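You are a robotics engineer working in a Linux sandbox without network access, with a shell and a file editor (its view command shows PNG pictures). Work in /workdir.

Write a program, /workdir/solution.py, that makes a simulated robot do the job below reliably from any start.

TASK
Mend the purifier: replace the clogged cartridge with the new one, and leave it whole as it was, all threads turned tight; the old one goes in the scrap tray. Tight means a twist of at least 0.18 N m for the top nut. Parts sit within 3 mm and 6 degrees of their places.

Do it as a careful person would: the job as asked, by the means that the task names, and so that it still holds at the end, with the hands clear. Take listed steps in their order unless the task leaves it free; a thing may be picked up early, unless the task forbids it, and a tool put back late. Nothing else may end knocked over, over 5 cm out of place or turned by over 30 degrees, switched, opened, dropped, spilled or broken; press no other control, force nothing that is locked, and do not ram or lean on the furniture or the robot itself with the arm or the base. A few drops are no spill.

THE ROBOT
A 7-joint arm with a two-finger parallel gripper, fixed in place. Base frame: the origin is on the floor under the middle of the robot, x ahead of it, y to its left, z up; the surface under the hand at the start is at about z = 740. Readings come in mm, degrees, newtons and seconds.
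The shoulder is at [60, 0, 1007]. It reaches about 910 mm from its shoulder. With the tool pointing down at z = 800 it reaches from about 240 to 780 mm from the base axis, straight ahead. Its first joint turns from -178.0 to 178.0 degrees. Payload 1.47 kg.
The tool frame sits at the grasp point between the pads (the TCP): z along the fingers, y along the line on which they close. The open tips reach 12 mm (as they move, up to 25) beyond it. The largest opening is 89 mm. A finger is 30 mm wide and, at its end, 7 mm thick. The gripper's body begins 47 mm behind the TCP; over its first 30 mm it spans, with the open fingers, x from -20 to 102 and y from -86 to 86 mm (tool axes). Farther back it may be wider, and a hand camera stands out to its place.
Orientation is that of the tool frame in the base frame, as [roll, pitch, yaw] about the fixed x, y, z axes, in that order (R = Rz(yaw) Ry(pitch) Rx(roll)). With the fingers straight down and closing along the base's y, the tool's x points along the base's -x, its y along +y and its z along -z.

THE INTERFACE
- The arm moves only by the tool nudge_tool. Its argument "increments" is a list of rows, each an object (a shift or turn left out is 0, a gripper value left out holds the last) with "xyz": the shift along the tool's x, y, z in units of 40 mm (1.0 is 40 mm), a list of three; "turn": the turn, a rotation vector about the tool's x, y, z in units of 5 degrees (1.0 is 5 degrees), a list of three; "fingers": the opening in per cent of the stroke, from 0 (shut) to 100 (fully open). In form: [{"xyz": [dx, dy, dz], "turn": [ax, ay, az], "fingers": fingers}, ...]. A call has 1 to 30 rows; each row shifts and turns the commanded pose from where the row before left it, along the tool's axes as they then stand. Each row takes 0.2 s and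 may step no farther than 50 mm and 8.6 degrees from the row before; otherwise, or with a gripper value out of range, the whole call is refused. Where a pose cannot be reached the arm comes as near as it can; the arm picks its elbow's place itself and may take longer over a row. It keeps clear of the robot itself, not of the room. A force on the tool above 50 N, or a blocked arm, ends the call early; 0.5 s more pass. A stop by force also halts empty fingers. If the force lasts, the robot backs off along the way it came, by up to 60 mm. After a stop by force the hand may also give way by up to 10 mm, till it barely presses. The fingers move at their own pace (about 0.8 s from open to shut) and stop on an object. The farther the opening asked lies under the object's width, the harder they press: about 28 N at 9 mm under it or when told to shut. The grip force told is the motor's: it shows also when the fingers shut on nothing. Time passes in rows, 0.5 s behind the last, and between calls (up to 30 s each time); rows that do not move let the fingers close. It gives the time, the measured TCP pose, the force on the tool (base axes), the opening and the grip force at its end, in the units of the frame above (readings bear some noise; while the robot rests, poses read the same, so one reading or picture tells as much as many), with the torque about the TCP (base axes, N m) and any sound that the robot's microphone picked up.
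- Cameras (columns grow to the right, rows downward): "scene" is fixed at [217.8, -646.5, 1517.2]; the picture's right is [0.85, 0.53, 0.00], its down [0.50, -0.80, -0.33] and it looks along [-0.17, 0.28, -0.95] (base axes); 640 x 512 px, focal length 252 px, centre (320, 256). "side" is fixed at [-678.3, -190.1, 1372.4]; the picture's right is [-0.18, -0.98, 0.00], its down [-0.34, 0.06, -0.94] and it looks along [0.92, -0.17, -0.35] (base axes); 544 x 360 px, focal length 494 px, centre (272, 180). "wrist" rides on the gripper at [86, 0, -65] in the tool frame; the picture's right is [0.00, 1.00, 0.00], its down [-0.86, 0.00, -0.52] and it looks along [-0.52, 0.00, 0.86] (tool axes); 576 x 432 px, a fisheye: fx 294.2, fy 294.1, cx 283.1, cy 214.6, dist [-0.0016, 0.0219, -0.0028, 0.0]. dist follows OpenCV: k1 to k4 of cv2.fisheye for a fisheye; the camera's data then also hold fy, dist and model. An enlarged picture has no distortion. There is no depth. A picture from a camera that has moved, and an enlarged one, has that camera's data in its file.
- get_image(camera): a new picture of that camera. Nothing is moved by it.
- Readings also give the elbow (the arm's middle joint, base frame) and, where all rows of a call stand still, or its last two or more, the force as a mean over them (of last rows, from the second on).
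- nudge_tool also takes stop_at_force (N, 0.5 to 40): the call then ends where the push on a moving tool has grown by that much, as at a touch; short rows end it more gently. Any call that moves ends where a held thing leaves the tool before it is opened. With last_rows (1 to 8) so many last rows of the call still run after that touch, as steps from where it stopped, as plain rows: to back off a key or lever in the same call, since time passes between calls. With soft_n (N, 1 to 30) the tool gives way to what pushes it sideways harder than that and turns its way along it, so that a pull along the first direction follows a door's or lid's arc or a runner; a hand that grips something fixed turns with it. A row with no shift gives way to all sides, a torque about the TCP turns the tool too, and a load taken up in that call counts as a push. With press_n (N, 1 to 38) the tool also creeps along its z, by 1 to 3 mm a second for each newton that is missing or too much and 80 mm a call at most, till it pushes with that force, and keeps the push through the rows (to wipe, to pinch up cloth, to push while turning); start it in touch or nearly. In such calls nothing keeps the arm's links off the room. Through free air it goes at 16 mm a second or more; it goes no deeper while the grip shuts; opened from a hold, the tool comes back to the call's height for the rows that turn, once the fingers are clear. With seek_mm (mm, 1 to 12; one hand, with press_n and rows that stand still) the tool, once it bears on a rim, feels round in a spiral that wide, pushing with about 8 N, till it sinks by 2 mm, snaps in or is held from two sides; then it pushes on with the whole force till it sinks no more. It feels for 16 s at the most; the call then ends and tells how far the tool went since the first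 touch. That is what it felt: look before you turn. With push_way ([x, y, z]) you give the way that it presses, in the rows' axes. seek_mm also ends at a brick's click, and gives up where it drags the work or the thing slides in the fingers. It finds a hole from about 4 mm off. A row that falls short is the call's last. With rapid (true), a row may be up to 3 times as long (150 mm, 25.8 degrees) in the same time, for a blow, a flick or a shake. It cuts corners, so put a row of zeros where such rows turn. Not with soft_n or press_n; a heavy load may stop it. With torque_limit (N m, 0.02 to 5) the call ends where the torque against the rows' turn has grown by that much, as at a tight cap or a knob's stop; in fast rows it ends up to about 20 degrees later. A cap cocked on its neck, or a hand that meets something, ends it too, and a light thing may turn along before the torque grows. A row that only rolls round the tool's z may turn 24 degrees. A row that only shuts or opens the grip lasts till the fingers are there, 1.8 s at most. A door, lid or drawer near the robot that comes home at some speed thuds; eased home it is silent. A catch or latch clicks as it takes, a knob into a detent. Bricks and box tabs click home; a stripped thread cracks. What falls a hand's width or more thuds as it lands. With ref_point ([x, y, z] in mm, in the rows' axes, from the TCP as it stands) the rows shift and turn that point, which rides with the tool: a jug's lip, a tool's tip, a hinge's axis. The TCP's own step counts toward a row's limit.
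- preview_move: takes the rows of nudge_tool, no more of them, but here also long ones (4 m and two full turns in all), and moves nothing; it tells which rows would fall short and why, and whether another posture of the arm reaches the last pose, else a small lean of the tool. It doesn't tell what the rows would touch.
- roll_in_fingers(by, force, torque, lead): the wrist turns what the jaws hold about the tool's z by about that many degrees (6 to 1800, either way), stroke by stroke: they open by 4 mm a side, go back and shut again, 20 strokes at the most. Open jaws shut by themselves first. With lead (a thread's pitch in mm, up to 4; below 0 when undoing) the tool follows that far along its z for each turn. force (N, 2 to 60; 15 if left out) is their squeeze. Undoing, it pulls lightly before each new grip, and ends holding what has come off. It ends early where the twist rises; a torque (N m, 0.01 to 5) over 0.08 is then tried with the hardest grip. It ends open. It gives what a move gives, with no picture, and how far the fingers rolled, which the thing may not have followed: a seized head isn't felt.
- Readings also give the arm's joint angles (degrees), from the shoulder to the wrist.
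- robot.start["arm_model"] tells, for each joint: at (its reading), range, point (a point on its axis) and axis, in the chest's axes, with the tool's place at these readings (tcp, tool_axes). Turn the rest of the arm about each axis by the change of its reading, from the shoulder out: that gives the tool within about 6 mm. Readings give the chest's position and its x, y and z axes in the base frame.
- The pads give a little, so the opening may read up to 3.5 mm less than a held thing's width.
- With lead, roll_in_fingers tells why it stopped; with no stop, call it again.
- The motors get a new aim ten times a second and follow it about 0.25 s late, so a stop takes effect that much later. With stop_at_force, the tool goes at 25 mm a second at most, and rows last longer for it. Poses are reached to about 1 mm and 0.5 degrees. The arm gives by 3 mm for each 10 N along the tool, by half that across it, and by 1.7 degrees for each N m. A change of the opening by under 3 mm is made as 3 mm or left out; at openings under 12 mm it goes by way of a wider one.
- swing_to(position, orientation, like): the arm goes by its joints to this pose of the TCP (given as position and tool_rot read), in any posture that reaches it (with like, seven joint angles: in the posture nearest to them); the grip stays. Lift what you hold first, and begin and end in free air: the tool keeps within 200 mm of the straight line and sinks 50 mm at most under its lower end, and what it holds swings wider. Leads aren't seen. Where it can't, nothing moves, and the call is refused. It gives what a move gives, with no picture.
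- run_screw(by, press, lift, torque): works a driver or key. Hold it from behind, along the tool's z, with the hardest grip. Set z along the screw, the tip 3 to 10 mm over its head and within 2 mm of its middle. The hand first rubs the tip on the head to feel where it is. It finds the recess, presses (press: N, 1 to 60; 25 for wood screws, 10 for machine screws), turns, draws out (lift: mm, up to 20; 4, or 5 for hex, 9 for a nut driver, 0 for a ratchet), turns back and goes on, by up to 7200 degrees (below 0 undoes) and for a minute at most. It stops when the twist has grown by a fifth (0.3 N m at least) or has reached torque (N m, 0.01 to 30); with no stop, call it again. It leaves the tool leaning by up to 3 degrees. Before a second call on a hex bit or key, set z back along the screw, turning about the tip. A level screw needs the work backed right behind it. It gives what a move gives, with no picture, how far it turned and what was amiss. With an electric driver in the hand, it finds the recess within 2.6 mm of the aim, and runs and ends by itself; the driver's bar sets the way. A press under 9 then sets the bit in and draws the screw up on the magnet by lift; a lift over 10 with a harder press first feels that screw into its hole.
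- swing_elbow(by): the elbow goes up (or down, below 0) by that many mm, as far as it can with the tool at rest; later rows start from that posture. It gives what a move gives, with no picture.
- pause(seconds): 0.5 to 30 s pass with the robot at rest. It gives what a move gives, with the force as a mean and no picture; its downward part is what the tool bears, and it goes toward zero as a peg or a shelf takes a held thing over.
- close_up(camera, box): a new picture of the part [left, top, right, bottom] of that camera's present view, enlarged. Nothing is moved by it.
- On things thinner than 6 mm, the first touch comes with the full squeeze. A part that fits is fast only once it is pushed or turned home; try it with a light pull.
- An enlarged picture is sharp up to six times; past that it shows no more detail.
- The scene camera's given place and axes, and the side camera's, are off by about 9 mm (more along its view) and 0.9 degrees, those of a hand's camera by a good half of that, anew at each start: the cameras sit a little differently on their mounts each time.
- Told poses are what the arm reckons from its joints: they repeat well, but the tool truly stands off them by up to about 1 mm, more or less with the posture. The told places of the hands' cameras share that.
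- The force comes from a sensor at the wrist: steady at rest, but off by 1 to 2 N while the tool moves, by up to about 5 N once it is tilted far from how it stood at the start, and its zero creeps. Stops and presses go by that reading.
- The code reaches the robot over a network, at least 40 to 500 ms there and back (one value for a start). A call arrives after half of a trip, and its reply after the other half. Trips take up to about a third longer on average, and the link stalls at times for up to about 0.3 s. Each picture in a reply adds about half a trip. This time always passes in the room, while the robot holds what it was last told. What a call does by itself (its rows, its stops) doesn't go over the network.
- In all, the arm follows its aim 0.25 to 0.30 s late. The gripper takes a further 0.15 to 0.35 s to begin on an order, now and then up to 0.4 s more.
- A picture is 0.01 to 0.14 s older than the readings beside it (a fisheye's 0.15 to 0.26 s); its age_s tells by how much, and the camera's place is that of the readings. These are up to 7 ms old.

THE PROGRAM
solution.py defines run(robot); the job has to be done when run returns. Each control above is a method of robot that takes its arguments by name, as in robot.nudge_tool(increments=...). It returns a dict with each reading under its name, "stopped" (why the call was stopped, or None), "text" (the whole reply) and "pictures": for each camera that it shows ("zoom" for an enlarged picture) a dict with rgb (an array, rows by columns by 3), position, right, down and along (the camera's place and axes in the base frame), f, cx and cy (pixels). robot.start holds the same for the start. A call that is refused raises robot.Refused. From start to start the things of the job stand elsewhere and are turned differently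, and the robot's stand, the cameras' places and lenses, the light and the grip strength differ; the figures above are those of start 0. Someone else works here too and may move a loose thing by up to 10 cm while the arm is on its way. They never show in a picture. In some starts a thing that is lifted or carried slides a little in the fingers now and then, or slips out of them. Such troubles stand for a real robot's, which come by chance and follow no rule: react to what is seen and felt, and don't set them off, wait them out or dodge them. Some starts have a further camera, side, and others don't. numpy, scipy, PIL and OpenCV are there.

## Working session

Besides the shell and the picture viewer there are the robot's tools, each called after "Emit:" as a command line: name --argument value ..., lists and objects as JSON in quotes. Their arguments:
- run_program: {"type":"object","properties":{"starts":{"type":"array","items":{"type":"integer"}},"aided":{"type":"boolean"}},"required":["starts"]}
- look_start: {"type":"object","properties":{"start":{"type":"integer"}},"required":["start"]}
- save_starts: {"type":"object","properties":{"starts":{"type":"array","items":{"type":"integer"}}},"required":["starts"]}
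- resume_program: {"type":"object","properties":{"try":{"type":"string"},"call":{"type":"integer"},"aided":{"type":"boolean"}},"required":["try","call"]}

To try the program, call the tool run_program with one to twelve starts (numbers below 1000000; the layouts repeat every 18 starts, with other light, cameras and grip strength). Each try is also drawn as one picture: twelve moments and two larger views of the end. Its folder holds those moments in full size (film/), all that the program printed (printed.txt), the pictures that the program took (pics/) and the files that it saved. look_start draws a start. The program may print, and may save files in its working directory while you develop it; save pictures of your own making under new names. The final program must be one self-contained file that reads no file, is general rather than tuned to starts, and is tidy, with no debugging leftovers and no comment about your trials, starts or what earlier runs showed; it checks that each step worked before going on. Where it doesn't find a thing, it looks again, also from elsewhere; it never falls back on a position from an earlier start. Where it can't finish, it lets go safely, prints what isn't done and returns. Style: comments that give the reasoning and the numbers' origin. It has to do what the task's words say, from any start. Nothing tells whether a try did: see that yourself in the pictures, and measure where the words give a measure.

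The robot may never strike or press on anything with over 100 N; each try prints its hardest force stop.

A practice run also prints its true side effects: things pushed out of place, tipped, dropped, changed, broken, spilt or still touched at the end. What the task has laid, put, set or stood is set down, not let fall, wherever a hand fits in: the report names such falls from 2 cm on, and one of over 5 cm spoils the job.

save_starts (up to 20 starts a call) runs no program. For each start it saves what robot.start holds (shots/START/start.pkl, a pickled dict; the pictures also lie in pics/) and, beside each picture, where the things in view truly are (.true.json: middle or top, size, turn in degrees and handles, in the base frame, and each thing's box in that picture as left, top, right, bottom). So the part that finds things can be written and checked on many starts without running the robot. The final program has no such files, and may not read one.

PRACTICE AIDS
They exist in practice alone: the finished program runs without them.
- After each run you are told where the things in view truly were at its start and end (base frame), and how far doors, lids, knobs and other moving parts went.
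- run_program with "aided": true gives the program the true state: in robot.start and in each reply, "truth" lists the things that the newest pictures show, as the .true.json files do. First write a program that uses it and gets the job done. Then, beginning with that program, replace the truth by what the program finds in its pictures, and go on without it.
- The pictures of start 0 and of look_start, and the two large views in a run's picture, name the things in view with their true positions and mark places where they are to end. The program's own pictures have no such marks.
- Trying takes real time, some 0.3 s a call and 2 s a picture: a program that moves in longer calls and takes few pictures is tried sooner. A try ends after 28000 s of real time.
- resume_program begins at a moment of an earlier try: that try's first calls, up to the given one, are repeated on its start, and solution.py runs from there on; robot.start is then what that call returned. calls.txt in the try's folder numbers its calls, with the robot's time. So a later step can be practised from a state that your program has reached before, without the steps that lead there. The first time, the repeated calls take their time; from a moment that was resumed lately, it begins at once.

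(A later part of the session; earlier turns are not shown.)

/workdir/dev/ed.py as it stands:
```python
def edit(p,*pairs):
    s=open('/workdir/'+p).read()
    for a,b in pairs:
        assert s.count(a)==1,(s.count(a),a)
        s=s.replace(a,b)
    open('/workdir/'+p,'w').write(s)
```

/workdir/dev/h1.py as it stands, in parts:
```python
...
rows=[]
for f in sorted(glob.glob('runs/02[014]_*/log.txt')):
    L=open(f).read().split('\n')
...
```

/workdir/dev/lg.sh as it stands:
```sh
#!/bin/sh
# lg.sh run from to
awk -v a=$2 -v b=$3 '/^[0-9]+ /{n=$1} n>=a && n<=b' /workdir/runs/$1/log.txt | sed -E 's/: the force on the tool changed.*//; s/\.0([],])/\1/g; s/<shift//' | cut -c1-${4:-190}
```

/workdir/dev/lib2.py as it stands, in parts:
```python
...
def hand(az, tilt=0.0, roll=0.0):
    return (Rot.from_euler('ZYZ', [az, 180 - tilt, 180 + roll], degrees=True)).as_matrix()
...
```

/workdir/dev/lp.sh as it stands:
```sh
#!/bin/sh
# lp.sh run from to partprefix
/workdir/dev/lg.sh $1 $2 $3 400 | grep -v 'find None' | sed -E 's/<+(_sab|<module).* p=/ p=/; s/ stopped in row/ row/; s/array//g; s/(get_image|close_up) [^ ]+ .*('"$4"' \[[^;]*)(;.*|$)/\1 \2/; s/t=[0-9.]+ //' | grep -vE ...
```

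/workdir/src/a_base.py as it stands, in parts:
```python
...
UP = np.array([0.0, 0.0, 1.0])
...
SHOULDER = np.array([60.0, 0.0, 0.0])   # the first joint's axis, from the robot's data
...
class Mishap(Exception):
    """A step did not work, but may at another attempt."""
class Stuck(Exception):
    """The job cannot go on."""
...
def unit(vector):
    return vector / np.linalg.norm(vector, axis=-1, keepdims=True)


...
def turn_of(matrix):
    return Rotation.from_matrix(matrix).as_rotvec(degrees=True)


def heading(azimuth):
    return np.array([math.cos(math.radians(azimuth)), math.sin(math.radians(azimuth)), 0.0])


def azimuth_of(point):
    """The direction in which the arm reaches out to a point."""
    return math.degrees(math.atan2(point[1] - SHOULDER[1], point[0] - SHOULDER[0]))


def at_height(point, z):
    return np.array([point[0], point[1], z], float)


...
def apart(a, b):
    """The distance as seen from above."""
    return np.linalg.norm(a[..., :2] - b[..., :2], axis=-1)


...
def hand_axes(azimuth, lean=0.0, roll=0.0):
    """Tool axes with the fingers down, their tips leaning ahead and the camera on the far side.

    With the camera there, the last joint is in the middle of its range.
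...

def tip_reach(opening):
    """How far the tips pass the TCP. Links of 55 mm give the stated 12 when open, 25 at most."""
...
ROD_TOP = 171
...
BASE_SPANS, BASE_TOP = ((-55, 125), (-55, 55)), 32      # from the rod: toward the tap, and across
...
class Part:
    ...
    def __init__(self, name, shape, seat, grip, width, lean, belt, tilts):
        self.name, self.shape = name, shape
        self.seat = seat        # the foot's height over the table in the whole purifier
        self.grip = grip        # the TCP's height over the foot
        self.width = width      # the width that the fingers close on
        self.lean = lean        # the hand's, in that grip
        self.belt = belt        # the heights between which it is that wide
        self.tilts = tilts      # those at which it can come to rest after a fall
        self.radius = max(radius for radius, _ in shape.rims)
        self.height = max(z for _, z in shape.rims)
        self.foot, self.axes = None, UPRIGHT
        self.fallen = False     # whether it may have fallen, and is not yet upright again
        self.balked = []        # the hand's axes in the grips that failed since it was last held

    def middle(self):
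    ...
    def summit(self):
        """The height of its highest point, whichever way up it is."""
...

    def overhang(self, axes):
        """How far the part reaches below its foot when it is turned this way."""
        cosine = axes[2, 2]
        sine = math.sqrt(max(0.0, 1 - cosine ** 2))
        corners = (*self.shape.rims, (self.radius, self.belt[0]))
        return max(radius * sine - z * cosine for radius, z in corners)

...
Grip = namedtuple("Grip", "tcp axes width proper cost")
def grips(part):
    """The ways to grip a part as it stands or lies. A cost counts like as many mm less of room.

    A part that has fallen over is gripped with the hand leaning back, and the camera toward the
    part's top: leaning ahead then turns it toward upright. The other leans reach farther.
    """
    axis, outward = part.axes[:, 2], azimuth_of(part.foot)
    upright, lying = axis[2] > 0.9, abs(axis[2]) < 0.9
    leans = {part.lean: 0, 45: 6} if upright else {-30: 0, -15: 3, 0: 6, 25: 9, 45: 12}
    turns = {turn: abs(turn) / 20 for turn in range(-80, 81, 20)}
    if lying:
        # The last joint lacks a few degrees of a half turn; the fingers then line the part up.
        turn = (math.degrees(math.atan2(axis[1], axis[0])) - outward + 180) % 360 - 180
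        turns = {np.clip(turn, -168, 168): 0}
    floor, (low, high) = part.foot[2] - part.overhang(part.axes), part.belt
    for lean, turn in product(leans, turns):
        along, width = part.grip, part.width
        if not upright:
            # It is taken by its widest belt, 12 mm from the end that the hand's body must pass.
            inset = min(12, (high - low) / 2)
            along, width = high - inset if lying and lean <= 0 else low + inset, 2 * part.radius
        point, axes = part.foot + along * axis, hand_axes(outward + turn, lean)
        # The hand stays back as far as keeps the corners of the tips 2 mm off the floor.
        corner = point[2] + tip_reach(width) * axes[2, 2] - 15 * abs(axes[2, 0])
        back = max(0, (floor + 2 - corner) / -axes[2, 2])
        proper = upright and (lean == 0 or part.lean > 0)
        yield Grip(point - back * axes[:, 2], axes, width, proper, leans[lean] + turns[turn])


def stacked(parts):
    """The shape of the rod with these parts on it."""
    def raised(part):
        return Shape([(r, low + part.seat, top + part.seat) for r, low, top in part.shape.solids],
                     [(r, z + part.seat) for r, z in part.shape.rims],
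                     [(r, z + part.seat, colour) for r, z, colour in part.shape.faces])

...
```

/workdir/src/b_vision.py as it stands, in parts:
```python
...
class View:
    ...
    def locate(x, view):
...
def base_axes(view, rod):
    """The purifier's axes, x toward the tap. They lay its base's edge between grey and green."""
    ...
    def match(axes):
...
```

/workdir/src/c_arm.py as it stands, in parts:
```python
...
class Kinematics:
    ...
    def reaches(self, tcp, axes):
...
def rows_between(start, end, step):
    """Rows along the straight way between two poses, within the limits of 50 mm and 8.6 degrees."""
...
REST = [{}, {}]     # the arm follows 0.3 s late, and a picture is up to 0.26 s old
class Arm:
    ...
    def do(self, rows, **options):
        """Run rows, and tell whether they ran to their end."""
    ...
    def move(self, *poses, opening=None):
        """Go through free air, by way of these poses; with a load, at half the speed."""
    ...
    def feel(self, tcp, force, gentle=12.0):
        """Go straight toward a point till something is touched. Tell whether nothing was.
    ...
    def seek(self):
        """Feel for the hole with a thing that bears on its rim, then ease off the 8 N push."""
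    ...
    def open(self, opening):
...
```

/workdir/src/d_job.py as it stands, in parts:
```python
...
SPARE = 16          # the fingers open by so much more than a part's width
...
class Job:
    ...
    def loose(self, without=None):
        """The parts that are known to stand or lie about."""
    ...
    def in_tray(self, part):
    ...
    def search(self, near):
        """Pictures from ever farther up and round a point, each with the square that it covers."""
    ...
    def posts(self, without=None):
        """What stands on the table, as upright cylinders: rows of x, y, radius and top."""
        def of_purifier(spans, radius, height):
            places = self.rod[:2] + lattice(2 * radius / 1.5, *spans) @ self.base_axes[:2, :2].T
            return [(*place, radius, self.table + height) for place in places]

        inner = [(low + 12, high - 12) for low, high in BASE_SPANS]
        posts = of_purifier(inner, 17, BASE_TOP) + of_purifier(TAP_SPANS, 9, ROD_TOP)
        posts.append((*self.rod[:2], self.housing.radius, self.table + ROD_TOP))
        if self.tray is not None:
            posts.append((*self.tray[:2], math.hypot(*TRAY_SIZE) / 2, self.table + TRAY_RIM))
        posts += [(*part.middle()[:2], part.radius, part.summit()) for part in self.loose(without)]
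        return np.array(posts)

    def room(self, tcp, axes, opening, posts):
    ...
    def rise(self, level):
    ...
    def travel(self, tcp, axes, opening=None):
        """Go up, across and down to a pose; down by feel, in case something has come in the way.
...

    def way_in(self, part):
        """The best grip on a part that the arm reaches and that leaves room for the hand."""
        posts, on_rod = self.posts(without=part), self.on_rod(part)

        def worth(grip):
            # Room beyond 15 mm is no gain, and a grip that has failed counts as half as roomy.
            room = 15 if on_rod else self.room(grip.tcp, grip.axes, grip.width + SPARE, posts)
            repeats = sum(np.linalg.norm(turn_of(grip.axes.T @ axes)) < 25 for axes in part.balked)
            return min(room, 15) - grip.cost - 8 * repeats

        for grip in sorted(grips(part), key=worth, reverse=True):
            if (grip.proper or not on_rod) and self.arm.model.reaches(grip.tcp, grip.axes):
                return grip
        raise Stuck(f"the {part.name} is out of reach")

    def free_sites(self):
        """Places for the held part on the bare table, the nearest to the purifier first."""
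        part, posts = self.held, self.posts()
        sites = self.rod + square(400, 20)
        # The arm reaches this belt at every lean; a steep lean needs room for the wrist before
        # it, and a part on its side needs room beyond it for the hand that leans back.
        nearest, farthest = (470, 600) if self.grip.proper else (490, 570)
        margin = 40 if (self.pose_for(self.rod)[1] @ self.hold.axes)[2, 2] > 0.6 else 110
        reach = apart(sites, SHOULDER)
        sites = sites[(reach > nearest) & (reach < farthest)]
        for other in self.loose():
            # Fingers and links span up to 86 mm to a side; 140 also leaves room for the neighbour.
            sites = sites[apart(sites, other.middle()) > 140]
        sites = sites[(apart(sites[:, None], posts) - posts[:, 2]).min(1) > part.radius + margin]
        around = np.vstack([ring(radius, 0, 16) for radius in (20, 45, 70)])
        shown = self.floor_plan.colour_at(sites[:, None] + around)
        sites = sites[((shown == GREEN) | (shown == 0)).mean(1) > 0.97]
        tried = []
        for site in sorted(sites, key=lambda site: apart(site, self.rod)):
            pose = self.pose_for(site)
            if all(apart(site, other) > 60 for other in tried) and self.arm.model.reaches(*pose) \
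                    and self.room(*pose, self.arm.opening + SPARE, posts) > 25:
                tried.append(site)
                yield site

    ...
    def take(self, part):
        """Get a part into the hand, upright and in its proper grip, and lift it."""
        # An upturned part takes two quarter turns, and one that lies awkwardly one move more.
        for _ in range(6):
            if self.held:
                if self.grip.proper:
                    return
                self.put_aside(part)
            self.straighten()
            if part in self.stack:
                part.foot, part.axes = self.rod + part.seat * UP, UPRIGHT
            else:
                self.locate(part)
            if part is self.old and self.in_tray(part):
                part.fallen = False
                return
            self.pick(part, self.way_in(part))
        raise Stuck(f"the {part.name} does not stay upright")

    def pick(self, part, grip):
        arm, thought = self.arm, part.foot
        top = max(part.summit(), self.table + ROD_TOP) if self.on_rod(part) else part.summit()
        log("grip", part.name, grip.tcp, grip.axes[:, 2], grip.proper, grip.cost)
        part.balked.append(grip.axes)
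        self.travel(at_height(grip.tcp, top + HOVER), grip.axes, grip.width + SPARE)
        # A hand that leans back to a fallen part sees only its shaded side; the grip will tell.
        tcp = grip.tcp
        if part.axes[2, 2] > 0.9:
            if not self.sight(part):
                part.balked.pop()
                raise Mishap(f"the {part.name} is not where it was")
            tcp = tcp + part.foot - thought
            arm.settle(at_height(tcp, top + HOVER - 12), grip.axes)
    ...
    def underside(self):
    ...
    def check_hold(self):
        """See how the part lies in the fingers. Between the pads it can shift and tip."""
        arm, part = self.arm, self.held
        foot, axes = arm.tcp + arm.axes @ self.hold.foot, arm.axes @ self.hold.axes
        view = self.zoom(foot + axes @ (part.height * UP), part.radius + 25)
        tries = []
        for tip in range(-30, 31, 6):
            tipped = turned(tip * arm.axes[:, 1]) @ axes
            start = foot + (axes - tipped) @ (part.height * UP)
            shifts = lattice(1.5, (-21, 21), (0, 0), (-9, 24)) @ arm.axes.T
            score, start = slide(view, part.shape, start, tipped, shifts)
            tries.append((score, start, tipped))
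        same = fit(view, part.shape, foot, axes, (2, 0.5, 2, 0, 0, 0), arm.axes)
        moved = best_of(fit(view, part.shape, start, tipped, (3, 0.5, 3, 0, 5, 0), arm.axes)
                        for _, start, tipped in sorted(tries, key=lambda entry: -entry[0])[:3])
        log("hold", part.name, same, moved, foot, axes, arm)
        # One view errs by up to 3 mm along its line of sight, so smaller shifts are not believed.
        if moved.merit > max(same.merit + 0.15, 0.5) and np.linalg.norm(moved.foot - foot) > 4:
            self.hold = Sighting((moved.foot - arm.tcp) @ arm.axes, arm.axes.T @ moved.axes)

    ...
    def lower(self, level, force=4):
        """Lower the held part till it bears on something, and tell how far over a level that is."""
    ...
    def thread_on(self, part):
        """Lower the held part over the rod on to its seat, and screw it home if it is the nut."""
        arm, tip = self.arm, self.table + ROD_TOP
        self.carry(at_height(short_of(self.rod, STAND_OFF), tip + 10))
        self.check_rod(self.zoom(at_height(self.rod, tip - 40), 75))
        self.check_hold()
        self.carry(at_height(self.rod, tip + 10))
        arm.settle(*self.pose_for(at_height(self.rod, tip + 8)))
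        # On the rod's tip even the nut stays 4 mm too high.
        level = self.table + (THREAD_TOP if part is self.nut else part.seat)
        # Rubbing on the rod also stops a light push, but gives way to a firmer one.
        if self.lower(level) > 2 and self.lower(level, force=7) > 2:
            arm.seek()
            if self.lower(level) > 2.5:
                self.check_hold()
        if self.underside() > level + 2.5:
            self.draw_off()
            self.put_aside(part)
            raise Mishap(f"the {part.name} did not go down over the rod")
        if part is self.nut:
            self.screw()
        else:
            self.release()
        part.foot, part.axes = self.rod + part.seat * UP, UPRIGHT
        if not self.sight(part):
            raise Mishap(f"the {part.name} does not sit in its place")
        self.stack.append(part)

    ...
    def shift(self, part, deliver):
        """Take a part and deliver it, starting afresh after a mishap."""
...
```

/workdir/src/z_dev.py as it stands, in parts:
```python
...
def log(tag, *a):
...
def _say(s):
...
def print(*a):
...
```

```bash
cd /workdir && sed -i "s/runs\/02\[014\]_/runs\/0[12][0-9]_/" dev/h1.py && python3 dev/h1.py >/dev/null; python3 - <<'E'
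import pickle,numpy as np
R=pickle.load(open('dev/h1.pkl','rb'))
print(len(R))
for r in R:
    if np.linalg.norm(r[5])>2.0 and r[7]<r[4]+.15: print(r[0],r[1],r[2][16:],'same',r[3],r[4],'| moved',r[5],r[6],r[7],'gap',r[8])
E
dev/lp.sh 024_start10189 105 135 'new c' | cut -c1-200
```

```text
589
013_start11 top nut set_down<put_aside same [-1.2 -0.4  1. ] 0.6 | moved [ 2.6 -0.5 -1.4] 2.9 0.64 gap None
013_start11 top nut thread_on<shift same [ 0.1  0.1 -0.6] 0.64 | moved [-2.4  0.3  1.1] -4.3 0.61 gap None
013_start15 top nut set_down<put_aside same [-0.3 -0.   0.3] 0.55 | moved [ 3.8 -0.1 -2.2] 3.8 0.64 gap None
013_start15 top nut thread_on<shift same [-1.  -0.3 -0.9] 0.49 | moved [ 0.7 -0.3 -2. ] 3.3 0.59 gap None
013_start2 top nut set_down<put_aside same [-1.2  0.1  1.4] 0.52 | moved [ 2.3  0.5 -0.9] 4.2 0.61 gap None
013_start3 new cartridge thread_on<shift same [ 1.  -0.2  0.1] 0.88 | moved [ 2.7 -0.2  1.4] 1.7 0.89 gap None
013_start4 top nut set_down<put_aside same [ 0.1  0.6 -0.4] 0.48 | moved [ 1.8  0.7 -1.3] 4.0 0.52 gap None
013_start4 top nut thread_on<shift same [-1.6  0.7  1.4] 0.54 | moved [ 2.4  0.8 -0.9] 4.0 0.6 gap None
013_start4 top nut thread_on<shift same [-1.7  0.5  0.9] 0.56 | moved [ 1.7  0.4 -1. ] 2.5 0.57 gap None
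013_start4 top nut thread_on<shift same [-1.5  0.7  1.1] 0.55 | moved [ 2.5  0.6 -1.3] 3.7 0.55 gap None
013_start4 top nut thread_on<shift same [-1.3  0.6  0.7] 0.55 | moved [ 2.7  0.6 -1.7] 3.8 0.58 gap None
013_start5 top nut set_down<put_aside same [-0.1 -0.3 -0.6] 0.49 | moved [ 1.7 -0.3 -1.8] 3.8 0.57 gap None
013_start5 top nut thread_on<shift same [-2.8  0.2  0.8] 0.54 | moved [ -3.6   0.1 -10.7] -31.1 0.39 gap None
013_start5 top nut thread_on<shift same [-2.6  0.1  0.6] 0.44 | moved [ -3.9   0.1 -10.5] -31.2 0.39 gap None
013_start5 top nut thread_on<shift same [-2.8  0.1  0.7] 0.49 | moved [ -3.9  -0.1 -10.4] -30.7 0.43 gap None
013_start7 housing thread_on<shift same [-0.1  1.3 -0.3] 0.94 | moved [-11.    1.3 -10.4] -7.7 0.71 gap None
013_start9 top nut set_down<put_aside same [ 0.2 -0.8  0. ] 0.55 | moved [-1.9 -0.3  1.7] -2.5 0.57 gap None
016_start16 top nut thread_on<shift same [-1.1 -0.5  0.5] 0.45 | moved [-2.4 -0.5  1.5] 1.0 0.5 gap 0.5
020_start3 new cartridge thread_on<shift<<m same [ 0.3 -0.  -0.7] 0.83 | moved [-2.5 -0.  -3. ] -2.9 0.83 gap 0.11
020_start4 new cartridge thread_on<shift<<m same [-0.1  0.8 -0.3] 0.78 | moved [-1.7  0.9 -0.8] -1.3 0.84 gap 0.12
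021_start13 new cartridge thread_on<shift<<m same [-0.2  0.8 -0.7] 0.78 | moved [-1.4  0.7 -1.3] -1.1 0.87 gap -0.01
021_start6 pressure plate draw_off<pick<take same [-3.4 -0.5  5.2] 0.99 | moved [-3.6 -0.4  5.4] 0.0 0.99 gap 5.7
022_start0 pressure plate draw_off<pick<take same [-0.5 -1.   0.1] 0.95 | moved [19.9 -0.8 15.9] 6.0 0.3 gap None
022_start16 housing thread_on<f<shift same [-2.6 -0.9  2.3] 0.88 | moved [-1.2 -1.   2.9] 0.8 0.89 gap 4.45
022_start16 housing thread_on<f<shift same [-1.5 -0.8  2.6] 0.88 | moved [-2.4 -0.8  2.3] -0.4 0.88 gap 2.6
022_start16 housing draw_off<thread_on same [-2.2 -0.7  2.1] 0.94 | moved [-2.7 -0.7  1.9] -0.3 0.93 gap 2.6
022_start9 pressure plate draw_off<pick<take same [-0.7 -1.   0.1] 0.93 | moved [20.9 -0.3 10.4] -1.6 0.44 gap None
023_start12 pressure plate draw_off<pick<take same [-0.8  1.2  0. ] 0.9 | moved [15.2  0.2 15.7] -0.7 0.45 gap None
023_start12 top nut thread_on<f<shift same [-1.1  1.   0.4] 0.89 | moved [-2.6  1.1 -1. ] -26.4 0.97 gap 0.55
023_start3 new cartridge thread_on<f<shift same [ 0.2  0.  -0.1] 0.84 | moved [-2.9  0.  -2.8] -3.2 0.84 gap 0.0
024_start10189 new cartridge draw_off<thread_on same [-4.2  0.4  1.5] 0.82 | moved [-4.6  0.4  1.6] -0.2 0.9 gap None
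024_start10189 new cartridge thread_on<shift<<m same [ 0.4  0.7 -1.2] 0.8 | moved [-26.3   0.9 -26.4] -30.3 0.72 gap -0.2
024_start11208 clogged cartridge draw_off<pick<take same [-0.1 -1.1 -0.4] 0.89 | moved [-9.2 -1.1 -4.6] -8.0 0.68 gap -0.34
024_start2037 housing thread_on<shift<<m same [-3.5 -0.4  3.3] 0.88 | moved [-4.8 -0.4  3. ] -0.6 0.88 gap 5.21
024_start2037 housing draw_off<thread_on same [-3.8 -0.5  3.4] 0.86 | moved [-4.9 -0.5  3.2] -0.5 0.87 gap 5.21
024_start8151 pressure plate draw_off<pick<take same [0.4 0.6 0. ] 0.95 | moved [29.  -0.3 11.4] 18.0 0.41 gap None
024_start8151 new cartridge thread_on<shift<<m same [-2.3  0.5  2.4] 0.92 | moved [-1.6  0.5  2.7] 0.6 0.93 gap 3.71
024_start8151 new cartridge thread_on<shift<<m same [-4.6  0.7  2.7] 0.67 | moved [-4.1  0.6  3. ] 0.6 0.74 gap 5.21
024_start8151 new cartridge draw_off<thread_on same [-5.1  0.7  2.7] 0.76 | moved [-6.4  0.6  2.5] -0.8 0.86 gap 5.21
105 feel<lower<thread_on p=[394.1, -607.7, 866.6] F=[-0.1, -1.4, -1] w=48.8 row 16
  gap new cartridge 5.22
106 feel<lower<thread_on p=[394.4, -608, 866.3] F=[0, -1.5, -0.7] w=48.8 row 6
  gap new cartridge 4.92
107 seek<thread_on p=[397.4, -607.9, 865.7] F=[-7.6, -6.3, 8.5] w=48.8  [2.6, 0.7, -0.3] 
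108 move<seek<thread_on p=[397.4, -607.8, 865.7] F=[-6.9, -7.4, 5.1] w=48.8   
109 feel<lower<thread_on p=[397.2, -607.9, 865.7] F=[-1.1, -0.8, -0.8] w=48.8 row 3
  gap new cartridge 3.85
110 close_up new c [395, -606, 819] T1
  hold new cartridge: same d=[-2.8  0.5  0.9] tip=0.0 m=0.55 | moved d=[-3.3  0.6  1.8] tip=0.6 m=0.80
111 move<draw_off<thread_on p=[397.5, -607.3, 1001.1] F=[-0.8, -0.7, -1.9] w=48.8   
112 close_up new c [395, -605, 954] T1
  hold new cartridge: same d=[-4.2  0.4  1.5] tip=0.0 m=0.82 | moved d=[-4.6  0.4  1.6] tip=-0.2 m=0.90
113 move<travel<carry<put_aside<thread_on p=[248.9, -525.8, 1002.1] F=[-1.2, -0.7, -0.6] w=28.1 row 8: the held thing left the tool; the commanded pose is now the measure
!! new cartridge: it slipped out of the fingers
117 feel<travel<look_down<search<locate p=[235.4, -486.5, 999.3] F=[-1, -0.9, -1] w=88.8   
118 get_image new c [264, -448, 765] T90
121 get_image new c [264, -448, 765] T90
  located new cartridge (([ 263.3, -486.1,  764.3]), ([ 0.,  1., -0.]), 0.99)
  grip new cartridge [ 263.9 -419.6  768.5] [-0.  -0.5 -0.9] False 0
122 move<travel<pick<take p=[246.2, -409.5, 998.7] F=[-0.9, -0.6, -0.8] w=88.8   
124 move<travel<pick<take p=[264.3, -419.6, 949.8] F=[-1.2, -0.4, -0.7] w=66.0   
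125 feel<travel<pick<take p=[263.8, -420.6, 833.8] F=[-1, -0.3, -0.6] w=66.0   
126 feel<pick<take p=[264.3, -419.8, 768.4] F=[-1, -0.6, -0.6] w=66.0   
127 close<pick<take p=[264.2, -419.7, 768.5] F=[-0.8, -0.9, -0.1] w=48.8   
128 feel<pick<take p=[264, -419.6, 773.9] F=[-0.9, -0.5, -1.7] w=48.8   
130 move<travel<carry<set_down<put_aside p=[263.6, -417.4, 987.1] F=[-1.1, -0.5, -1.9] w=48.8   
132 move<travel<carry<set_down<put_aside p=[15.5, -497.5, 987.3] F=[-1.8, -1.5, -2.2] w=48.8   
133 feel<travel<carry<set_down<put_aside p=[13.9, -502.6, 986.4] F=[-2.1, -1.2, -2.2] w=48.8   
134 feel<travel<carry<set_down<put_aside p=[14.6, -503.6, 840.7] F=[-2, -1.6, -2.2] w=48.8   
135 feel<lower<set_down<put_aside<take p=[14.7, -503.5, 807.5] F=[-2, -1.5, -1.2] w=48.8 row 17
  gap new cartridge 1.65
```

```bash
cd /workdir && cat > dev/h2.py <<'E'
import re,glob,pickle,numpy as np,os
names={'clogged cartridge':'clogg','new cartridge':'new c','pressure plate':'press','housing':'filte','top nut':'top n'}
for f in sorted(glob.glob('runs/0[012][0-9]_*/log.txt')):
    if f[5:8] in ('022','023'): continue
    L=open(f).read().split('\n')
    for i,l in enumerate(L):
        m=re.match(r'!! (.*): it slipped',l)
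        if not m: continue
        k=names.get(m[1]); prev=L[i-1]
        p=re.search(r'p=(\[.*?\])',prev); who=prev.split()[2][:44] if len(prev.split())>2 else ''
        end=None
        for l2 in L[i+1:i+40]:
            g=re.search(k+r' (\[[^;]*)',l2) if k and ('get_image' in l2 or 'close_up' in l2) else None
            if g: end=g[1];break
        print(f[5:-8],k,who,p and p[1],'->',end)
E
python3 dev/h2.py
```

```text
013_start15 filte move<lift<take<shift [607.4, 395.0, 996.9] -> [606.0, 394.0, 836.0]
013_start5 press move<travel<carry<thread_on<shift [559.3, -220.9, 952.4] -> [557.0, -219.0, 750.0]
013_start6 filte move<lift<take<shift [395.0, -534.6, 993.6] -> [394.0, -535.0, 836.0]
013_start6 filte move<travel<carry<put_aside<shift [292.0, -456.4, 1075.1] -> [198.0, -315.0, 804.0] T180
013_start8 top n move<travel<carry<put_aside<shift [408.9, -168.4, 951.4] -> [496.0, -273.0, 750.0] T180
016_start11 new c move<travel<carry<thread_on<shift [240.3, -591.2, 939.7] -> [250.0, -585.0, 778.0]
016_start11 press move<travel<carry<thread_on<shift [413.9, -386.3, 956.9] -> [433.0, -359.0, 750.0]
016_start11 filte move<travel<carry<thread_on<shift [315.6, -464.5, 1020.7] -> [259.0, -445.0, 804.0]
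016_start13 press move<travel<carry<put_aside<shift [406.1, -245.0, 954.1] -> [398.0, -273.0, 750.0]
016_start15 top n move<travel<carry<put_aside<shift [530.8, 269.4, 946.8] -> [538.0, 283.0, 750.0]
016_start15 clogg move<travel<carry<scrap<shift [329.4, 468.6, 1002.5] -> [299.0, 459.0, 765.0] T90
016_start6 press move<travel<carry<put_aside<shift [376.8, -258.8, 952.9] -> [377.0, -296.0, 750.0]
016_start8 filte move<travel<carry<thread_on<shift [538.2, -217.9, 1020.9] -> [472.0, -265.0, 776.0] T90
017_start2 top n move<travel<carry<set_down<put_aside [539.8, 28.9, 913.2] -> [494.0, 100.0, 750.0] T180
017_start2 filte move<draw_off<pick<take<shift [658.6, -50.6, 1018.6] -> [658.0, -49.0, 869.0] T8
018_start2 top n move<rise<travel<carry<put_aside [376.7, 233.5, 877.6] -> [364.0, 234.0, 750.0] T180
021_start13 clogg move<draw_off<pick<take<shift [464.1, -536.9, 951.1] -> [465.0, -537.0, 818.0]
021_start14 filte move<travel<carry<put_aside<shift [225.5, -405.6, 1020.2] -> [220.0, -401.0, 804.0]
021_start14 top n move<rise<travel<carry<thread_on [392.8, -393.2, 867.5] -> [396.0, -415.0, 750.0]
021_start6 filte feel<travel<carry<set_down<put_aside [255.3, -474.3, 882.1] -> [255.0, -475.0, 804.0]
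021_start7 press feel<travel<carry<set_down<put_aside [567.0, -151.9, 877.4] -> [568.0, -151.0, 750.0]
021_start7 filte move<rise<travel<carry<thread_on [548.0, -10.7, 1006.7] -> [543.0, -23.0, 804.0]
024_start10189 new c move<travel<carry<put_aside<thread_on [248.9, -525.8, 1002.1] -> [264.0, -448.0, 765.0] T90
024_start4075 clogg move<draw_off<pick<take<shift [707.4, 49.0, 945.8] -> [708.0, 50.0, 818.0]
024_start4075 new c move<travel<carry<thread_on<shift [685.2, -133.8, 1003.0] -> [590.0, -62.0, 765.0] T90
024_start8151 press move<travel<carry<put_aside<shift [557.3, 117.3, 957.6] -> [528.0, 103.0, 750.0] T180
024_start8151 press move<rise<travel<carry<set_down [617.1, 96.1, 865.2] -> [633.0, 78.0, 750.0] T180
024_start8151 new c move<rise<travel<carry<thread_on [327.0, 392.1, 930.2] -> [326.0, 435.0, 765.0] T90
024_start9170 press feel<travel<carry<set_down<put_aside [427.5, -409.6, 874.0] -> [422.0, -413.0, 750.0]
```

```bash
cd /workdir && cat dev/x4.py; cat dev/t9.py; cat mk.sh; cat dev/ed.py
```

```text
# sabotage: plate only (both ways), plus one other part per start
_shift = Job.shift
def _sab_shift(job, part, deliver):
    arm = job.arm
    if not hasattr(job, 'rng'):
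        job.rng = np.random.default_rng(int(abs(job.robot.start['pictures']['scene']['position'][0]) * 10) + 7)
        job.victim = [job.nut, job.housing, job.old, job.new][job.rng.integers(4)]
    rng = job.rng
    todo = [part is job.plate or part is job.victim and (deliver == job.thread_on or part is job.old)]
    def f(part):
        if todo[0]:
            todo[0] = False
            sites = [s for _, s in zip(range(6), job.free_sites()) if apart(s, job.rod) > 190]
            for _ in range(200):
                if not sites: break
                site = sites[rng.integers(len(sites))]; az = azimuth_of(site)
                if rng.random() < 0.5: turn, lean, roll, h = rng.uniform(-20, 20), 88, rng.choice([0, 90, -90, 160]), 125
                else: turn, lean, roll, h = rng.uniform(-160, 160), -50, 0, 95
                if part is job.housing: h += 20
                ax = hand_axes(az + turn, lean); p = site + h * UP
                if arm.model.reaches(p, ax) and arm.model.reaches(p + 140 * UP, ax) and job.room(p, ax, 88, job.posts()) > 30 and abs(arm.model.posture(p, ax)[5]) < 125:
                    mid = hand_axes(az + turn, lean / 3)
                    if not arm.model.reaches(p + 160 * UP, mid): continue
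                    _say(f'  SABOTAGE {part.name} {site} turn {turn:.0f} lean {lean} roll {roll}')
                    job.travel(p + 160 * UP, mid); arm.move((p + 140 * UP, ax), (p, ax))
                    if roll: arm.roll(roll)
                    arm.open(88); arm.move((p + 140 * UP, arm.axes))
                    if roll: arm.roll(-roll)
                    arm.move((p + 160 * UP, mid))
                    raise Mishap('dropped on purpose')
        deliver(part)
    _shift(job, part, f)
Job.shift = _sab_shift
import pickle,sys,numpy as np
exec(''.join(open(f'src/{f}.py').read() for f in ('a_base','b_vision','c_arm','d_job')))
st,_=pickle.load(open('runs/020_start5/calls.pkl','rb'))
class R: start=st
job=Job(R); job.rod=np.array([658.,0,740]); job.base_axes=turned([0,0,-90]); job.tray=np.array([658.,290,744])
rng=np.random.default_rng(0)
for part in (job.nut,job.plate,job.new,job.housing):
  job.stack=[p for p in job.parts if p is not part]
  for tilt in (0,)+part.tilts:
    res=[]
    while len(res)<60:
        c=job.rod+np.r_[rng.normal(-85,45),rng.normal(0,70),0]
        axes=turned(tilt*heading(rng.uniform(0,360))) if tilt else UPRIGHT
        loc=(c-job.rod)@job.base_axes
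        pts=[loc+k*(axes[:,2]@job.base_axes)*max(0,part.height/2-5) for k in (-1,0,1)]
        d=min(np.hypot(max(-55-q[0],q[0]-125,0),max(abs(q[1])-55,0)) for q in pts)
        if d<part.radius: continue
        part.axes=axes; part.foot=part.foot_on(c,axes)
        try:
            g=job.way_in(part); res.append(job.room(g.tcp,g.axes,g.width+SPARE,job.posts(without=part)))
        except Stuck: res.append(-99)
    res=np.array(res); print(part.name,tilt,'room>0 %.2f  >-5 %.2f unreachable %.2f'%((res>0).mean(),(res>-5).mean(),(res==-99).mean()))
#!/bin/sh
# mk.sh dev|final
cd /workdir
if [ "$1" = final ]; then cat src/a_base.py src/b_vision.py src/c_arm.py src/d_job.py | grep -v '^ *log(' > solution.py
else cat src/a_base.py src/b_vision.py src/c_arm.py src/d_job.py src/z_dev.py $2 > solution.py; fi
python3 -m py_compile solution.py && wc -l solution.py
def edit(p,*pairs):
    s=open('/workdir/'+p).read()
    for a,b in pairs:
        assert s.count(a)==1,(s.count(a),a)
        s=s.replace(a,b)
    open('/workdir/'+p,'w').write(s)
```

```bash
cd /workdir && cp -r src old/src_024 && PYTHONPATH=dev python3 - <<'E'
from ed import edit
edit('src/a_base.py',
("""        yield Grip(point - back * axes[:, 2], axes, width, proper, leans[lean] + turns[turn])
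""","""        yield Grip(point - back * axes[:, 2], axes, width, proper, leans[lean] + turns[turn])
        if lying and lean == 0 and high - low > 2 * part.radius:
            # A long part may have rolled up to the base or the tray. The tips then stay over their
            # edges and pinch it there, to lay it down in the open.
            level = BASE_TOP + 2
            width = 2 * math.sqrt(part.radius ** 2 - max(0, level - part.radius) ** 2)
            tcp = at_height(part.middle(), floor + level + tip_reach(width))
            yield Grip(tcp, axes, width, False, leans[lean] + 2)
"""),
("""    def overhang(self, axes):
""","""    def post(self):
        \"\"\"The upright cylinder that stands for it as an obstacle: x, y, radius and top.\"\"\"
        return (*self.middle()[:2], self.radius, self.summit())

    def overhang(self, axes):
"""))
edit('src/d_job.py',
("""        posts.append((*self.rod[:2], self.housing.radius, self.table + ROD_TOP))
""","""        for radius, _, top in stacked(self.stack).solids:
            posts.append((*self.rod[:2], radius, self.table + top))
"""),
("""        posts += [(*part.middle()[:2], part.radius, part.summit()) for part in self.loose(without)]
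        return np.array(posts)
""","""        return np.array(posts + [part.post() for part in self.loose(without)])
"""),
("""    def way_in(self, part):
        \"\"\"The best grip on a part that the arm reaches and that leaves room for the hand.\"\"\"
        posts, on_rod = self.posts(without=part), self.on_rod(part)

        def worth(grip):
            # Room beyond 15 mm is no gain, and a grip that has failed counts as half as roomy.
            room = 15 if on_rod else self.room(grip.tcp, grip.axes, grip.width + SPARE, posts)
            repeats = sum(np.linalg.norm(turn_of(grip.axes.T @ axes)) < 25 for axes in part.balked)
            return min(room, 15) - grip.cost - 8 * repeats

        for grip in sorted(grips(part), key=worth, reverse=True):
            if (grip.proper or not on_rod) and self.arm.model.reaches(grip.tcp, grip.axes):
                return grip
        raise Stuck(f"the {part.name} is out of reach")
""","""    def leeway(self, grip, posts):
        \"\"\"The room for the open hand in a grip. More than 15 mm is no gain.\"\"\"
        return min(self.room(grip.tcp, grip.axes, grip.width + SPARE, posts), 15)

    def way_in(self, part):
        \"\"\"The best grip on a part that the arm reaches, and the room that it has.\"\"\"
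        posts, on_rod = self.posts(without=part), self.on_rod(part)

        def worth(option):
            # A grip that has failed, or one much like it, counts as half as roomy.
            grip, room = option
            repeats = sum(np.linalg.norm(turn_of(grip.axes.T @ other.axes)) < 25
                          and abs(grip.tcp[2] - other.tcp[2]) < 8 for other in part.balked)
            return room - grip.cost - 8 * repeats

        options = [(grip, 15 if on_rod else self.leeway(grip, posts)) for grip in grips(part)]
        for grip, room in sorted(options, key=worth, reverse=True):
            if (grip.proper or not on_rod) and self.arm.model.reaches(grip.tcp, grip.axes):
                return grip, room
        raise Stuck(f"the {part.name} is out of reach")

    def crowder(self, part, grip, room):
        \"\"\"A loose part that is in the way of a grip on another and has more room itself.\"\"\"
        for other in self.loose(without=part):
            if self.leeway(grip, np.array([other.post()])) < 0 and not self.in_tray(other) \\
                    and self.way_in(other)[1] > room + 3:
                return other
        return None
"""),
("""        for other in self.loose():
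            # Fingers and links span up to 86 mm to a side; 140 also leaves room for the neighbour.
            sites = sites[apart(sites, other.middle()) > 140]
""","""        for taken in (self.rod, *(other.middle() for other in self.loose())):
            # Fingers and links span up to 86 mm to a side; 140 also leaves room for the neighbour.
            sites = sites[apart(sites, taken) > 140]
"""),
("""        # An upturned part takes two quarter turns, and one that lies awkwardly one move more.
        for _ in range(6):
""","""        # An upturned part takes two quarter turns, and one that lies awkwardly some moves more.
        for _ in range(7):
"""),
("""            self.pick(part, self.way_in(part))
""","""            grip, room = self.way_in(part)
            other = self.crowder(part, grip, room)
            if other:
                self.shift(other, self.put_aside)
            else:
                self.pick(part, grip)
"""),
("        part.balked.append(grip.axes)\n","        part.balked.append(grip)\n"),
("""        # One view errs by up to 3 mm along its line of sight, so smaller shifts are not believed.
        if moved.merit > max(same.merit + 0.15, 0.5) and np.linalg.norm(moved.foot - foot) > 4:
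""","""        # A new pose must fit clearly better, or be reached from the old one too. One view errs by
        # up to 2 mm, so smaller shifts are not believed.
        sure = moved.merit > same.merit + 0.15 or np.linalg.norm(moved.foot - same.foot) < 2
        if sure and moved.merit > 0.5 and np.linalg.norm(moved.foot - foot) > 2.5:
"""),
("""            arm.seek()
            if self.lower(level) > 2.5:
                self.check_hold()
""","""            # Either the part has slid down in the fingers, or it bears on a rim.
            self.check_hold()
            if self.underside() > level + 2.5:
                arm.seek()
                self.lower(level)
"""))
edit('src/a_base.py',("        self.balked = []        # the hand's axes in the grips that failed since it was last held","        self.balked = []        # the grips that failed since it was last held"))
E
sed -i 's/g=job.way_in(part); res.append(job.room(g.tcp,g.axes,g.width+SPARE,job.posts(without=part)))/g,r=job.way_in(part); res.append(r)/; s/job.stack=\[p for p in job.parts if p is not part\]/order=[job.new,job.plate,job.housing,job.nut]; job.stack=order[:order.index(part)]/' dev/t9.py; time python3 dev/t9.py
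```

```text
top nut 0 room>0 0.88  >-5 0.90 unreachable 0.00
top nut 90 room>0 0.80  >-5 0.88 unreachable 0.00
top nut 180 room>0 1.00  >-5 1.00 unreachable 0.00
pressure plate 0 room>0 0.93  >-5 1.00 unreachable 0.00
pressure plate 124.5 room>0 0.72  >-5 0.82 unreachable 0.00
pressure plate 180 room>0 0.98  >-5 1.00 unreachable 0.00
new cartridge 0 room>0 1.00  >-5 1.00 unreachable 0.00
new cartridge 90 room>0 0.93  >-5 0.98 unreachable 0.00
housing 0 room>0 1.00  >-5 1.00 unreachable 0.00
housing 90 room>0 0.95  >-5 0.97 unreachable 0.00
housing 180 room>0 1.00  >-5 1.00 unreachable 0.00
real	0m59.333s
user	0m58.103s
sys	0m0.212s
```

```bash
cd /workdir && cat > dev/x5.py <<'E'

# sabotage: lay long parts tight against the base, the tray or a neighbour
_shift = Job.shift
def _sab_shift(job, part, deliver):
    arm = job.arm
    if not hasattr(job, 'rng'):
        job.rng = np.random.default_rng(int(abs(job.robot.start['pictures']['scene']['position'][0]) * 10) + 3)
        job.kinds = list(job.rng.permutation(['base', 'tray', 'near']))
    rng = job.rng
    todo = [part is job.old or part in (job.new, job.housing) and deliver == job.thread_on]
    def f(part):
        if todo[0]:
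            todo[0] = False
            kind = job.kinds.pop()
            for _, site in zip(range(8), job.free_sites()):
                az = azimuth_of(site); ax = hand_axes(az, -50); p = site + (115 if part is job.housing else 80) * UP
                mid = hand_axes(az, -15)
                if apart(site, job.rod) > 190 and all(arm.model.reaches(*q) for q in ((p, ax), (p + 160 * UP, ax), (p + 180 * UP, mid))) and job.room(p, ax, 88, job.posts()) > 30:
                    break
            else:
                return deliver(part)
            _say(f'  SABOTAGE {part.name} {kind} {site}')
            job.travel(p + 180 * UP, mid); arm.move((p + 160 * UP, ax), (p, ax))
            arm.open(88); arm.move((p + 160 * UP, arm.axes), (p + 180 * UP, mid))
            job.held = None; part.foot = site; part.fallen = True
            job.locate(part)
            if abs(part.axes[2, 2]) > 0.5: raise Mishap('dropped on purpose, not lying')
            grip = [g for g in grips(part) if abs(g.cost - 8) < 1e-6][0]
            job.pick(part, grip)
            _say('  SABOTAGE shallow grip held')
            bx, by = job.base_axes[:, 0], job.base_axes[:, 1]
            if by @ (job.rod - SHOULDER) > 0: by = -by
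            if kind == 'base': c, d = job.rod + by * (57.5 + part.radius) + bx * rng.uniform(-20, 80), bx
            elif kind == 'tray': c, d = job.tray + by * (64 + part.radius), bx
            else:
                others = [o for o in job.loose() if not job.in_tray(o) and apart(o.foot, SHOULDER) < 620]
                o = max(others, key=lambda o: o.height) if rng.random() < 0.7 else others[rng.integers(len(others))]
                best = None
                for a in rng.permutation(np.arange(0, 360, 30)):
                    c = o.foot + heading(a) * (o.radius + part.radius + 4); d = heading(a + 90)
                    ps = job.posts(without=o)
                    if (apart(c[None], ps) - ps[:, 2]).min() > 85 and 470 < apart(c, SHOULDER) < 640: break
            a = math.degrees(math.atan2(d[1], d[0])); out = azimuth_of(c)
            ax = hand_axes(out + (a - out + 90) % 180 - 90)
            tcp = at_height(c, grip.tcp[2])
            job.travel(tcp + (35 if kind != 'near' or o.height < 50 else 130) * UP, ax)
            if kind == 'near' and o.height > 50:
                # the hand does not fit there: let it roll up from beside
                off = unit(c - o.foot) * 62
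                arm.move((tcp + off + 130 * UP, ax)); arm.feel(tcp + off + 1 * UP, 4)
                arm.open(88)
                arm.do(rows_between((arm.tcp, ax), (arm.tcp - unit(off) * 32, ax), 12) + rows_between((arm.tcp, ax), (arm.tcp + 120 * UP, ax), 45) + REST)
            else:
                arm.feel(tcp - 2 * UP, 4); arm.open(arm.opening + 8)
            job.held = None
            job.rise(job.table + 230)
            raise Mishap('laid against ' + kind + ' on purpose')
        deliver(part)
    _shift(job, part, f)
Job.shift = _sab_shift
E
./mk.sh dev dev/x5.py
```

```text
1561 solution.py
```

Emit:
run_program --starts '[1,2,5,8,12,15]' --aided true

```text
start 1: the program ran to its end; ended at 773 s after 200 calls; force stops 0; side effects: none; picture: runs/025_start1/film.png
truly, at the start (base frame, mm): new cartridge middle [231.0, -473.0, 778.0], turned 99.0 degrees; pressure plate middle [394.0, -607.0, 866.0], turned -135.0 degrees; filter housing middle [394.0, -607.0, 836.0], turned -135.0 degrees; top nut middle [394.0, -607.0, 910.0], turned -135.0 degrees; clogged cartridge middle [394.0, -607.0, 818.0], turned -135.0 degrees; scrap tray top [600.0, -402.0, 744.0], turned -135.0 degrees
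truly, at the end (base frame, mm): new cartridge middle [394.0, -608.0, 818.0], turned 107.0 degrees; pressure plate middle [394.0, -608.0, 866.0], turned -136.0 degrees; filter housing middle [395.0, -607.0, 836.0], turned -139.0 degrees; top nut middle [394.0, -607.0, 910.0], turned -167.0 degrees; clogged cartridge middle [598.0, -402.0, 782.0], turned -111.0 degrees; scrap tray top [600.0, -402.0, 744.0], turned -135.0 degrees
[137] housing: the housing is not where it was
[200] The purifier is mended.
calls 200, real 1423 s

start 2: the program ran to its end; ended at 783 s after 214 calls; force stops 0; side effects: none; picture: runs/025_start2/film.png
truly, at the start (base frame, mm): new cartridge middle [673.0, -275.0, 778.0], turned -101.0 degrees; pressure plate middle [658.0, -50.0, 866.0], turned -90.0 degrees; filter housing middle [658.0, -50.0, 836.0], turned -90.0 degrees; top nut middle [658.0, -50.0, 910.0], turned -90.0 degrees; clogged cartridge middle [658.0, -50.0, 818.0], turned -90.0 degrees; scrap tray top [658.0, 240.0, 744.0], turned -90.0 degrees; purifier base middle [668.0, -100.0, 825.0], turned -90.0 degrees
truly, at the end (base frame, mm): new cartridge middle [657.0, -50.0, 818.0], turned -122.0 degrees; pressure plate middle [658.0, -51.0, 866.0], turned -89.0 degrees; filter housing middle [659.0, -50.0, 836.0], turned -89.0 degrees; top nut middle [658.0, -50.0, 910.0], turned -117.0 degrees; clogged cartridge middle [657.0, 239.0, 782.0], turned -154.0 degrees; scrap tray top [658.0, 240.0, 744.0], turned -90.0 degrees; purifier base middle [668.0, -100.0, 825.0], turned -90.0 degrees
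[78] clogged cartridge: it slipped out of the fingers
[214] The purifier is mended.
calls 214, real 1381 s

start 5: the program ran to its end; ended at 770 s after 196 calls; force stops 0; side effects: none; picture: runs/025_start5/film.png
truly, at the start (base frame, mm): new cartridge middle [713.0, -331.0, 778.0], turned -122.0 degrees; pressure plate middle [658.0, 0.0, 866.0], turned -90.0 degrees; filter housing middle [658.0, 0.0, 836.0], turned -90.0 degrees; top nut middle [658.0, 0.0, 910.0], turned -90.0 degrees; clogged cartridge middle [658.0, 0.0, 818.0], turned -90.0 degrees; scrap tray top [658.0, 290.0, 744.0], turned -90.0 degrees
truly, at the end (base frame, mm): new cartridge middle [658.0, 0.0, 818.0], turned -96.0 degrees; filter housing middle [659.0, 1.0, 836.0], turned -88.0 degrees; top nut middle [658.0, 0.0, 910.0], turned -121.0 degrees; clogged cartridge middle [658.0, 291.0, 782.0], turned -64.0 degrees; scrap tray top [658.0, 290.0, 744.0], turned -90.0 degrees; purifier base middle [668.0, -50.0, 825.0], turned -90.0 degrees
[141] housing: it slipped out of the fingers
[196] The purifier is mended.
calls 196, real 1334 s

start 8: the program ran to its end; ended at 536 s after 136 calls; force stops 0; side effects: purifier old on the floor; picture: runs/025_start8/film.png
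truly, at the start (base frame, mm): new cartridge middle [503.0, -534.0, 778.0], turned 144.0 degrees; pressure plate middle [608.0, -250.0, 866.0], turned -90.0 degrees; filter housing middle [608.0, -250.0, 836.0], turned -90.0 degrees; top nut middle [608.0, -250.0, 910.0], turned -90.0 degrees; clogged cartridge middle [608.0, -250.0, 818.0], turned -90.0 degrees; scrap tray top [608.0, 40.0, 744.0], turned -90.0 degrees
truly, at the end (base frame, mm): new cartridge middle [503.0, -534.0, 778.0], turned 144.0 degrees; pressure plate middle [427.0, -408.0, 750.0], turned -126.0 degrees; filter housing middle [527.0, -110.0, 804.0], turned -78.0 degrees; top nut middle [468.0, -269.0, 750.0], turned -103.0 degrees; clogged cartridge middle [47.0, -353.0, 25.0], turned 58.0 degrees; scrap tray top [608.0, 40.0, 744.0], turned -90.0 degrees
[64] pressure plate: it slipped out of the fingers
[136] Stopped: the clogged cartridge was not found. Not done: scrap the clogged cartridge, fit the new cartridge, fit the pressure plate, fit the housing, fit the top nut, check the result.
calls 136, real 888 s

start 12: the program ran to its end; ended at 1099 s after 392 calls; force stops 0; side effects: none; picture: runs/025_start12/film.png
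truly, at the start (base frame, mm): new cartridge middle [245.0, -629.0, 778.0], turned 10.0 degrees; pressure plate middle [430.0, -501.0, 866.0], turned -135.0 degrees; filter housing middle [430.0, -501.0, 836.0], turned -135.0 degrees; top nut middle [430.0, -501.0, 910.0], turned -135.0 degrees; clogged cartridge middle [430.0, -501.0, 818.0], turned -135.0 degrees; scrap tray top [635.0, -296.0, 744.0], turned -135.0 degrees; purifier base middle [401.0, -543.0, 825.0], turned -135.0 degrees
truly, at the end (base frame, mm): new cartridge middle [245.0, -629.0, 778.0], turned 10.0 degrees; pressure plate middle [149.0, -499.0, 750.0], turned -161.0 degrees; filter housing middle [470.0, -321.0, 804.0], turned -126.0 degrees; top nut middle [290.0, -462.0, 750.0], turned -139.0 degrees; clogged cartridge middle [377.0, -438.0, 765.0], turned 135.0 degrees; scrap tray top [635.0, -296.0, 744.0], turned -135.0 degrees; purifier base middle [401.0, -543.0, 825.0], turned -135.0 degrees; scrap tray middle [635.0, -296.0, 752.0], turned -135.0 degrees; leaflet middle [699.0, -636.0, 873.0], turned -151.0 degrees
[99] clogged cartridge: laid against base on purpose
[120] clogged cartridge: the fingers met something on their way to the clogged cartridge
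[134] clogged cartridge: something is in the hand's way
[144] clogged cartridge: the fingers met something on their way to the clogged cartridge
[153] clogged cartridge: something is in the hand's way
[164] clogged cartridge: the fingers met something on their way to the clogged cartridge
[206] clogged cartridge: the fingers met something on their way to the clogged cartridge
[216] clogged cartridge: the fingers met something on their way to the clogged cartridge
[226] clogged cartridge: something is in the hand's way
[300] housing: the housing is not where it was
[390] clogged cartridge: something is in the hand's way
[392] Stopped: the clogged cartridge could not be moved. Not done: scrap the clogged cartridge, fit the new cartridge, fit the pressure plate, fit the housing, fit the top nut, check the result.
calls 392, real 1627 s

start 15: the program ran to its end; ended at 850 s after 205 calls; force stops 0; side effects: none; picture: runs/025_start15/film.png
truly, at the start (base frame, mm): new cartridge middle [773.0, 265.0, 778.0], turned 136.0 degrees; pressure plate middle [607.0, 395.0, 866.0], turned -45.0 degrees; filter housing middle [607.0, 395.0, 836.0], turned -45.0 degrees; top nut middle [607.0, 395.0, 910.0], turned -45.0 degrees; clogged cartridge middle [607.0, 395.0, 818.0], turned -45.0 degrees; scrap tray top [402.0, 600.0, 744.0], turned -45.0 degrees
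truly, at the end (base frame, mm): new cartridge middle [607.0, 395.0, 818.0], turned 92.0 degrees; pressure plate middle [606.0, 394.0, 866.0], turned -37.0 degrees; filter housing middle [607.0, 395.0, 836.0], turned -45.0 degrees; top nut middle [607.0, 395.0, 910.0], turned -71.0 degrees; clogged cartridge middle [402.0, 600.0, 782.0], turned -20.0 degrees; scrap tray top [402.0, 600.0, 744.0], turned -45.0 degrees
[64] pressure plate: it slipped out of the fingers
[205] The purifier is mended.
calls 205, real 1450 s
```

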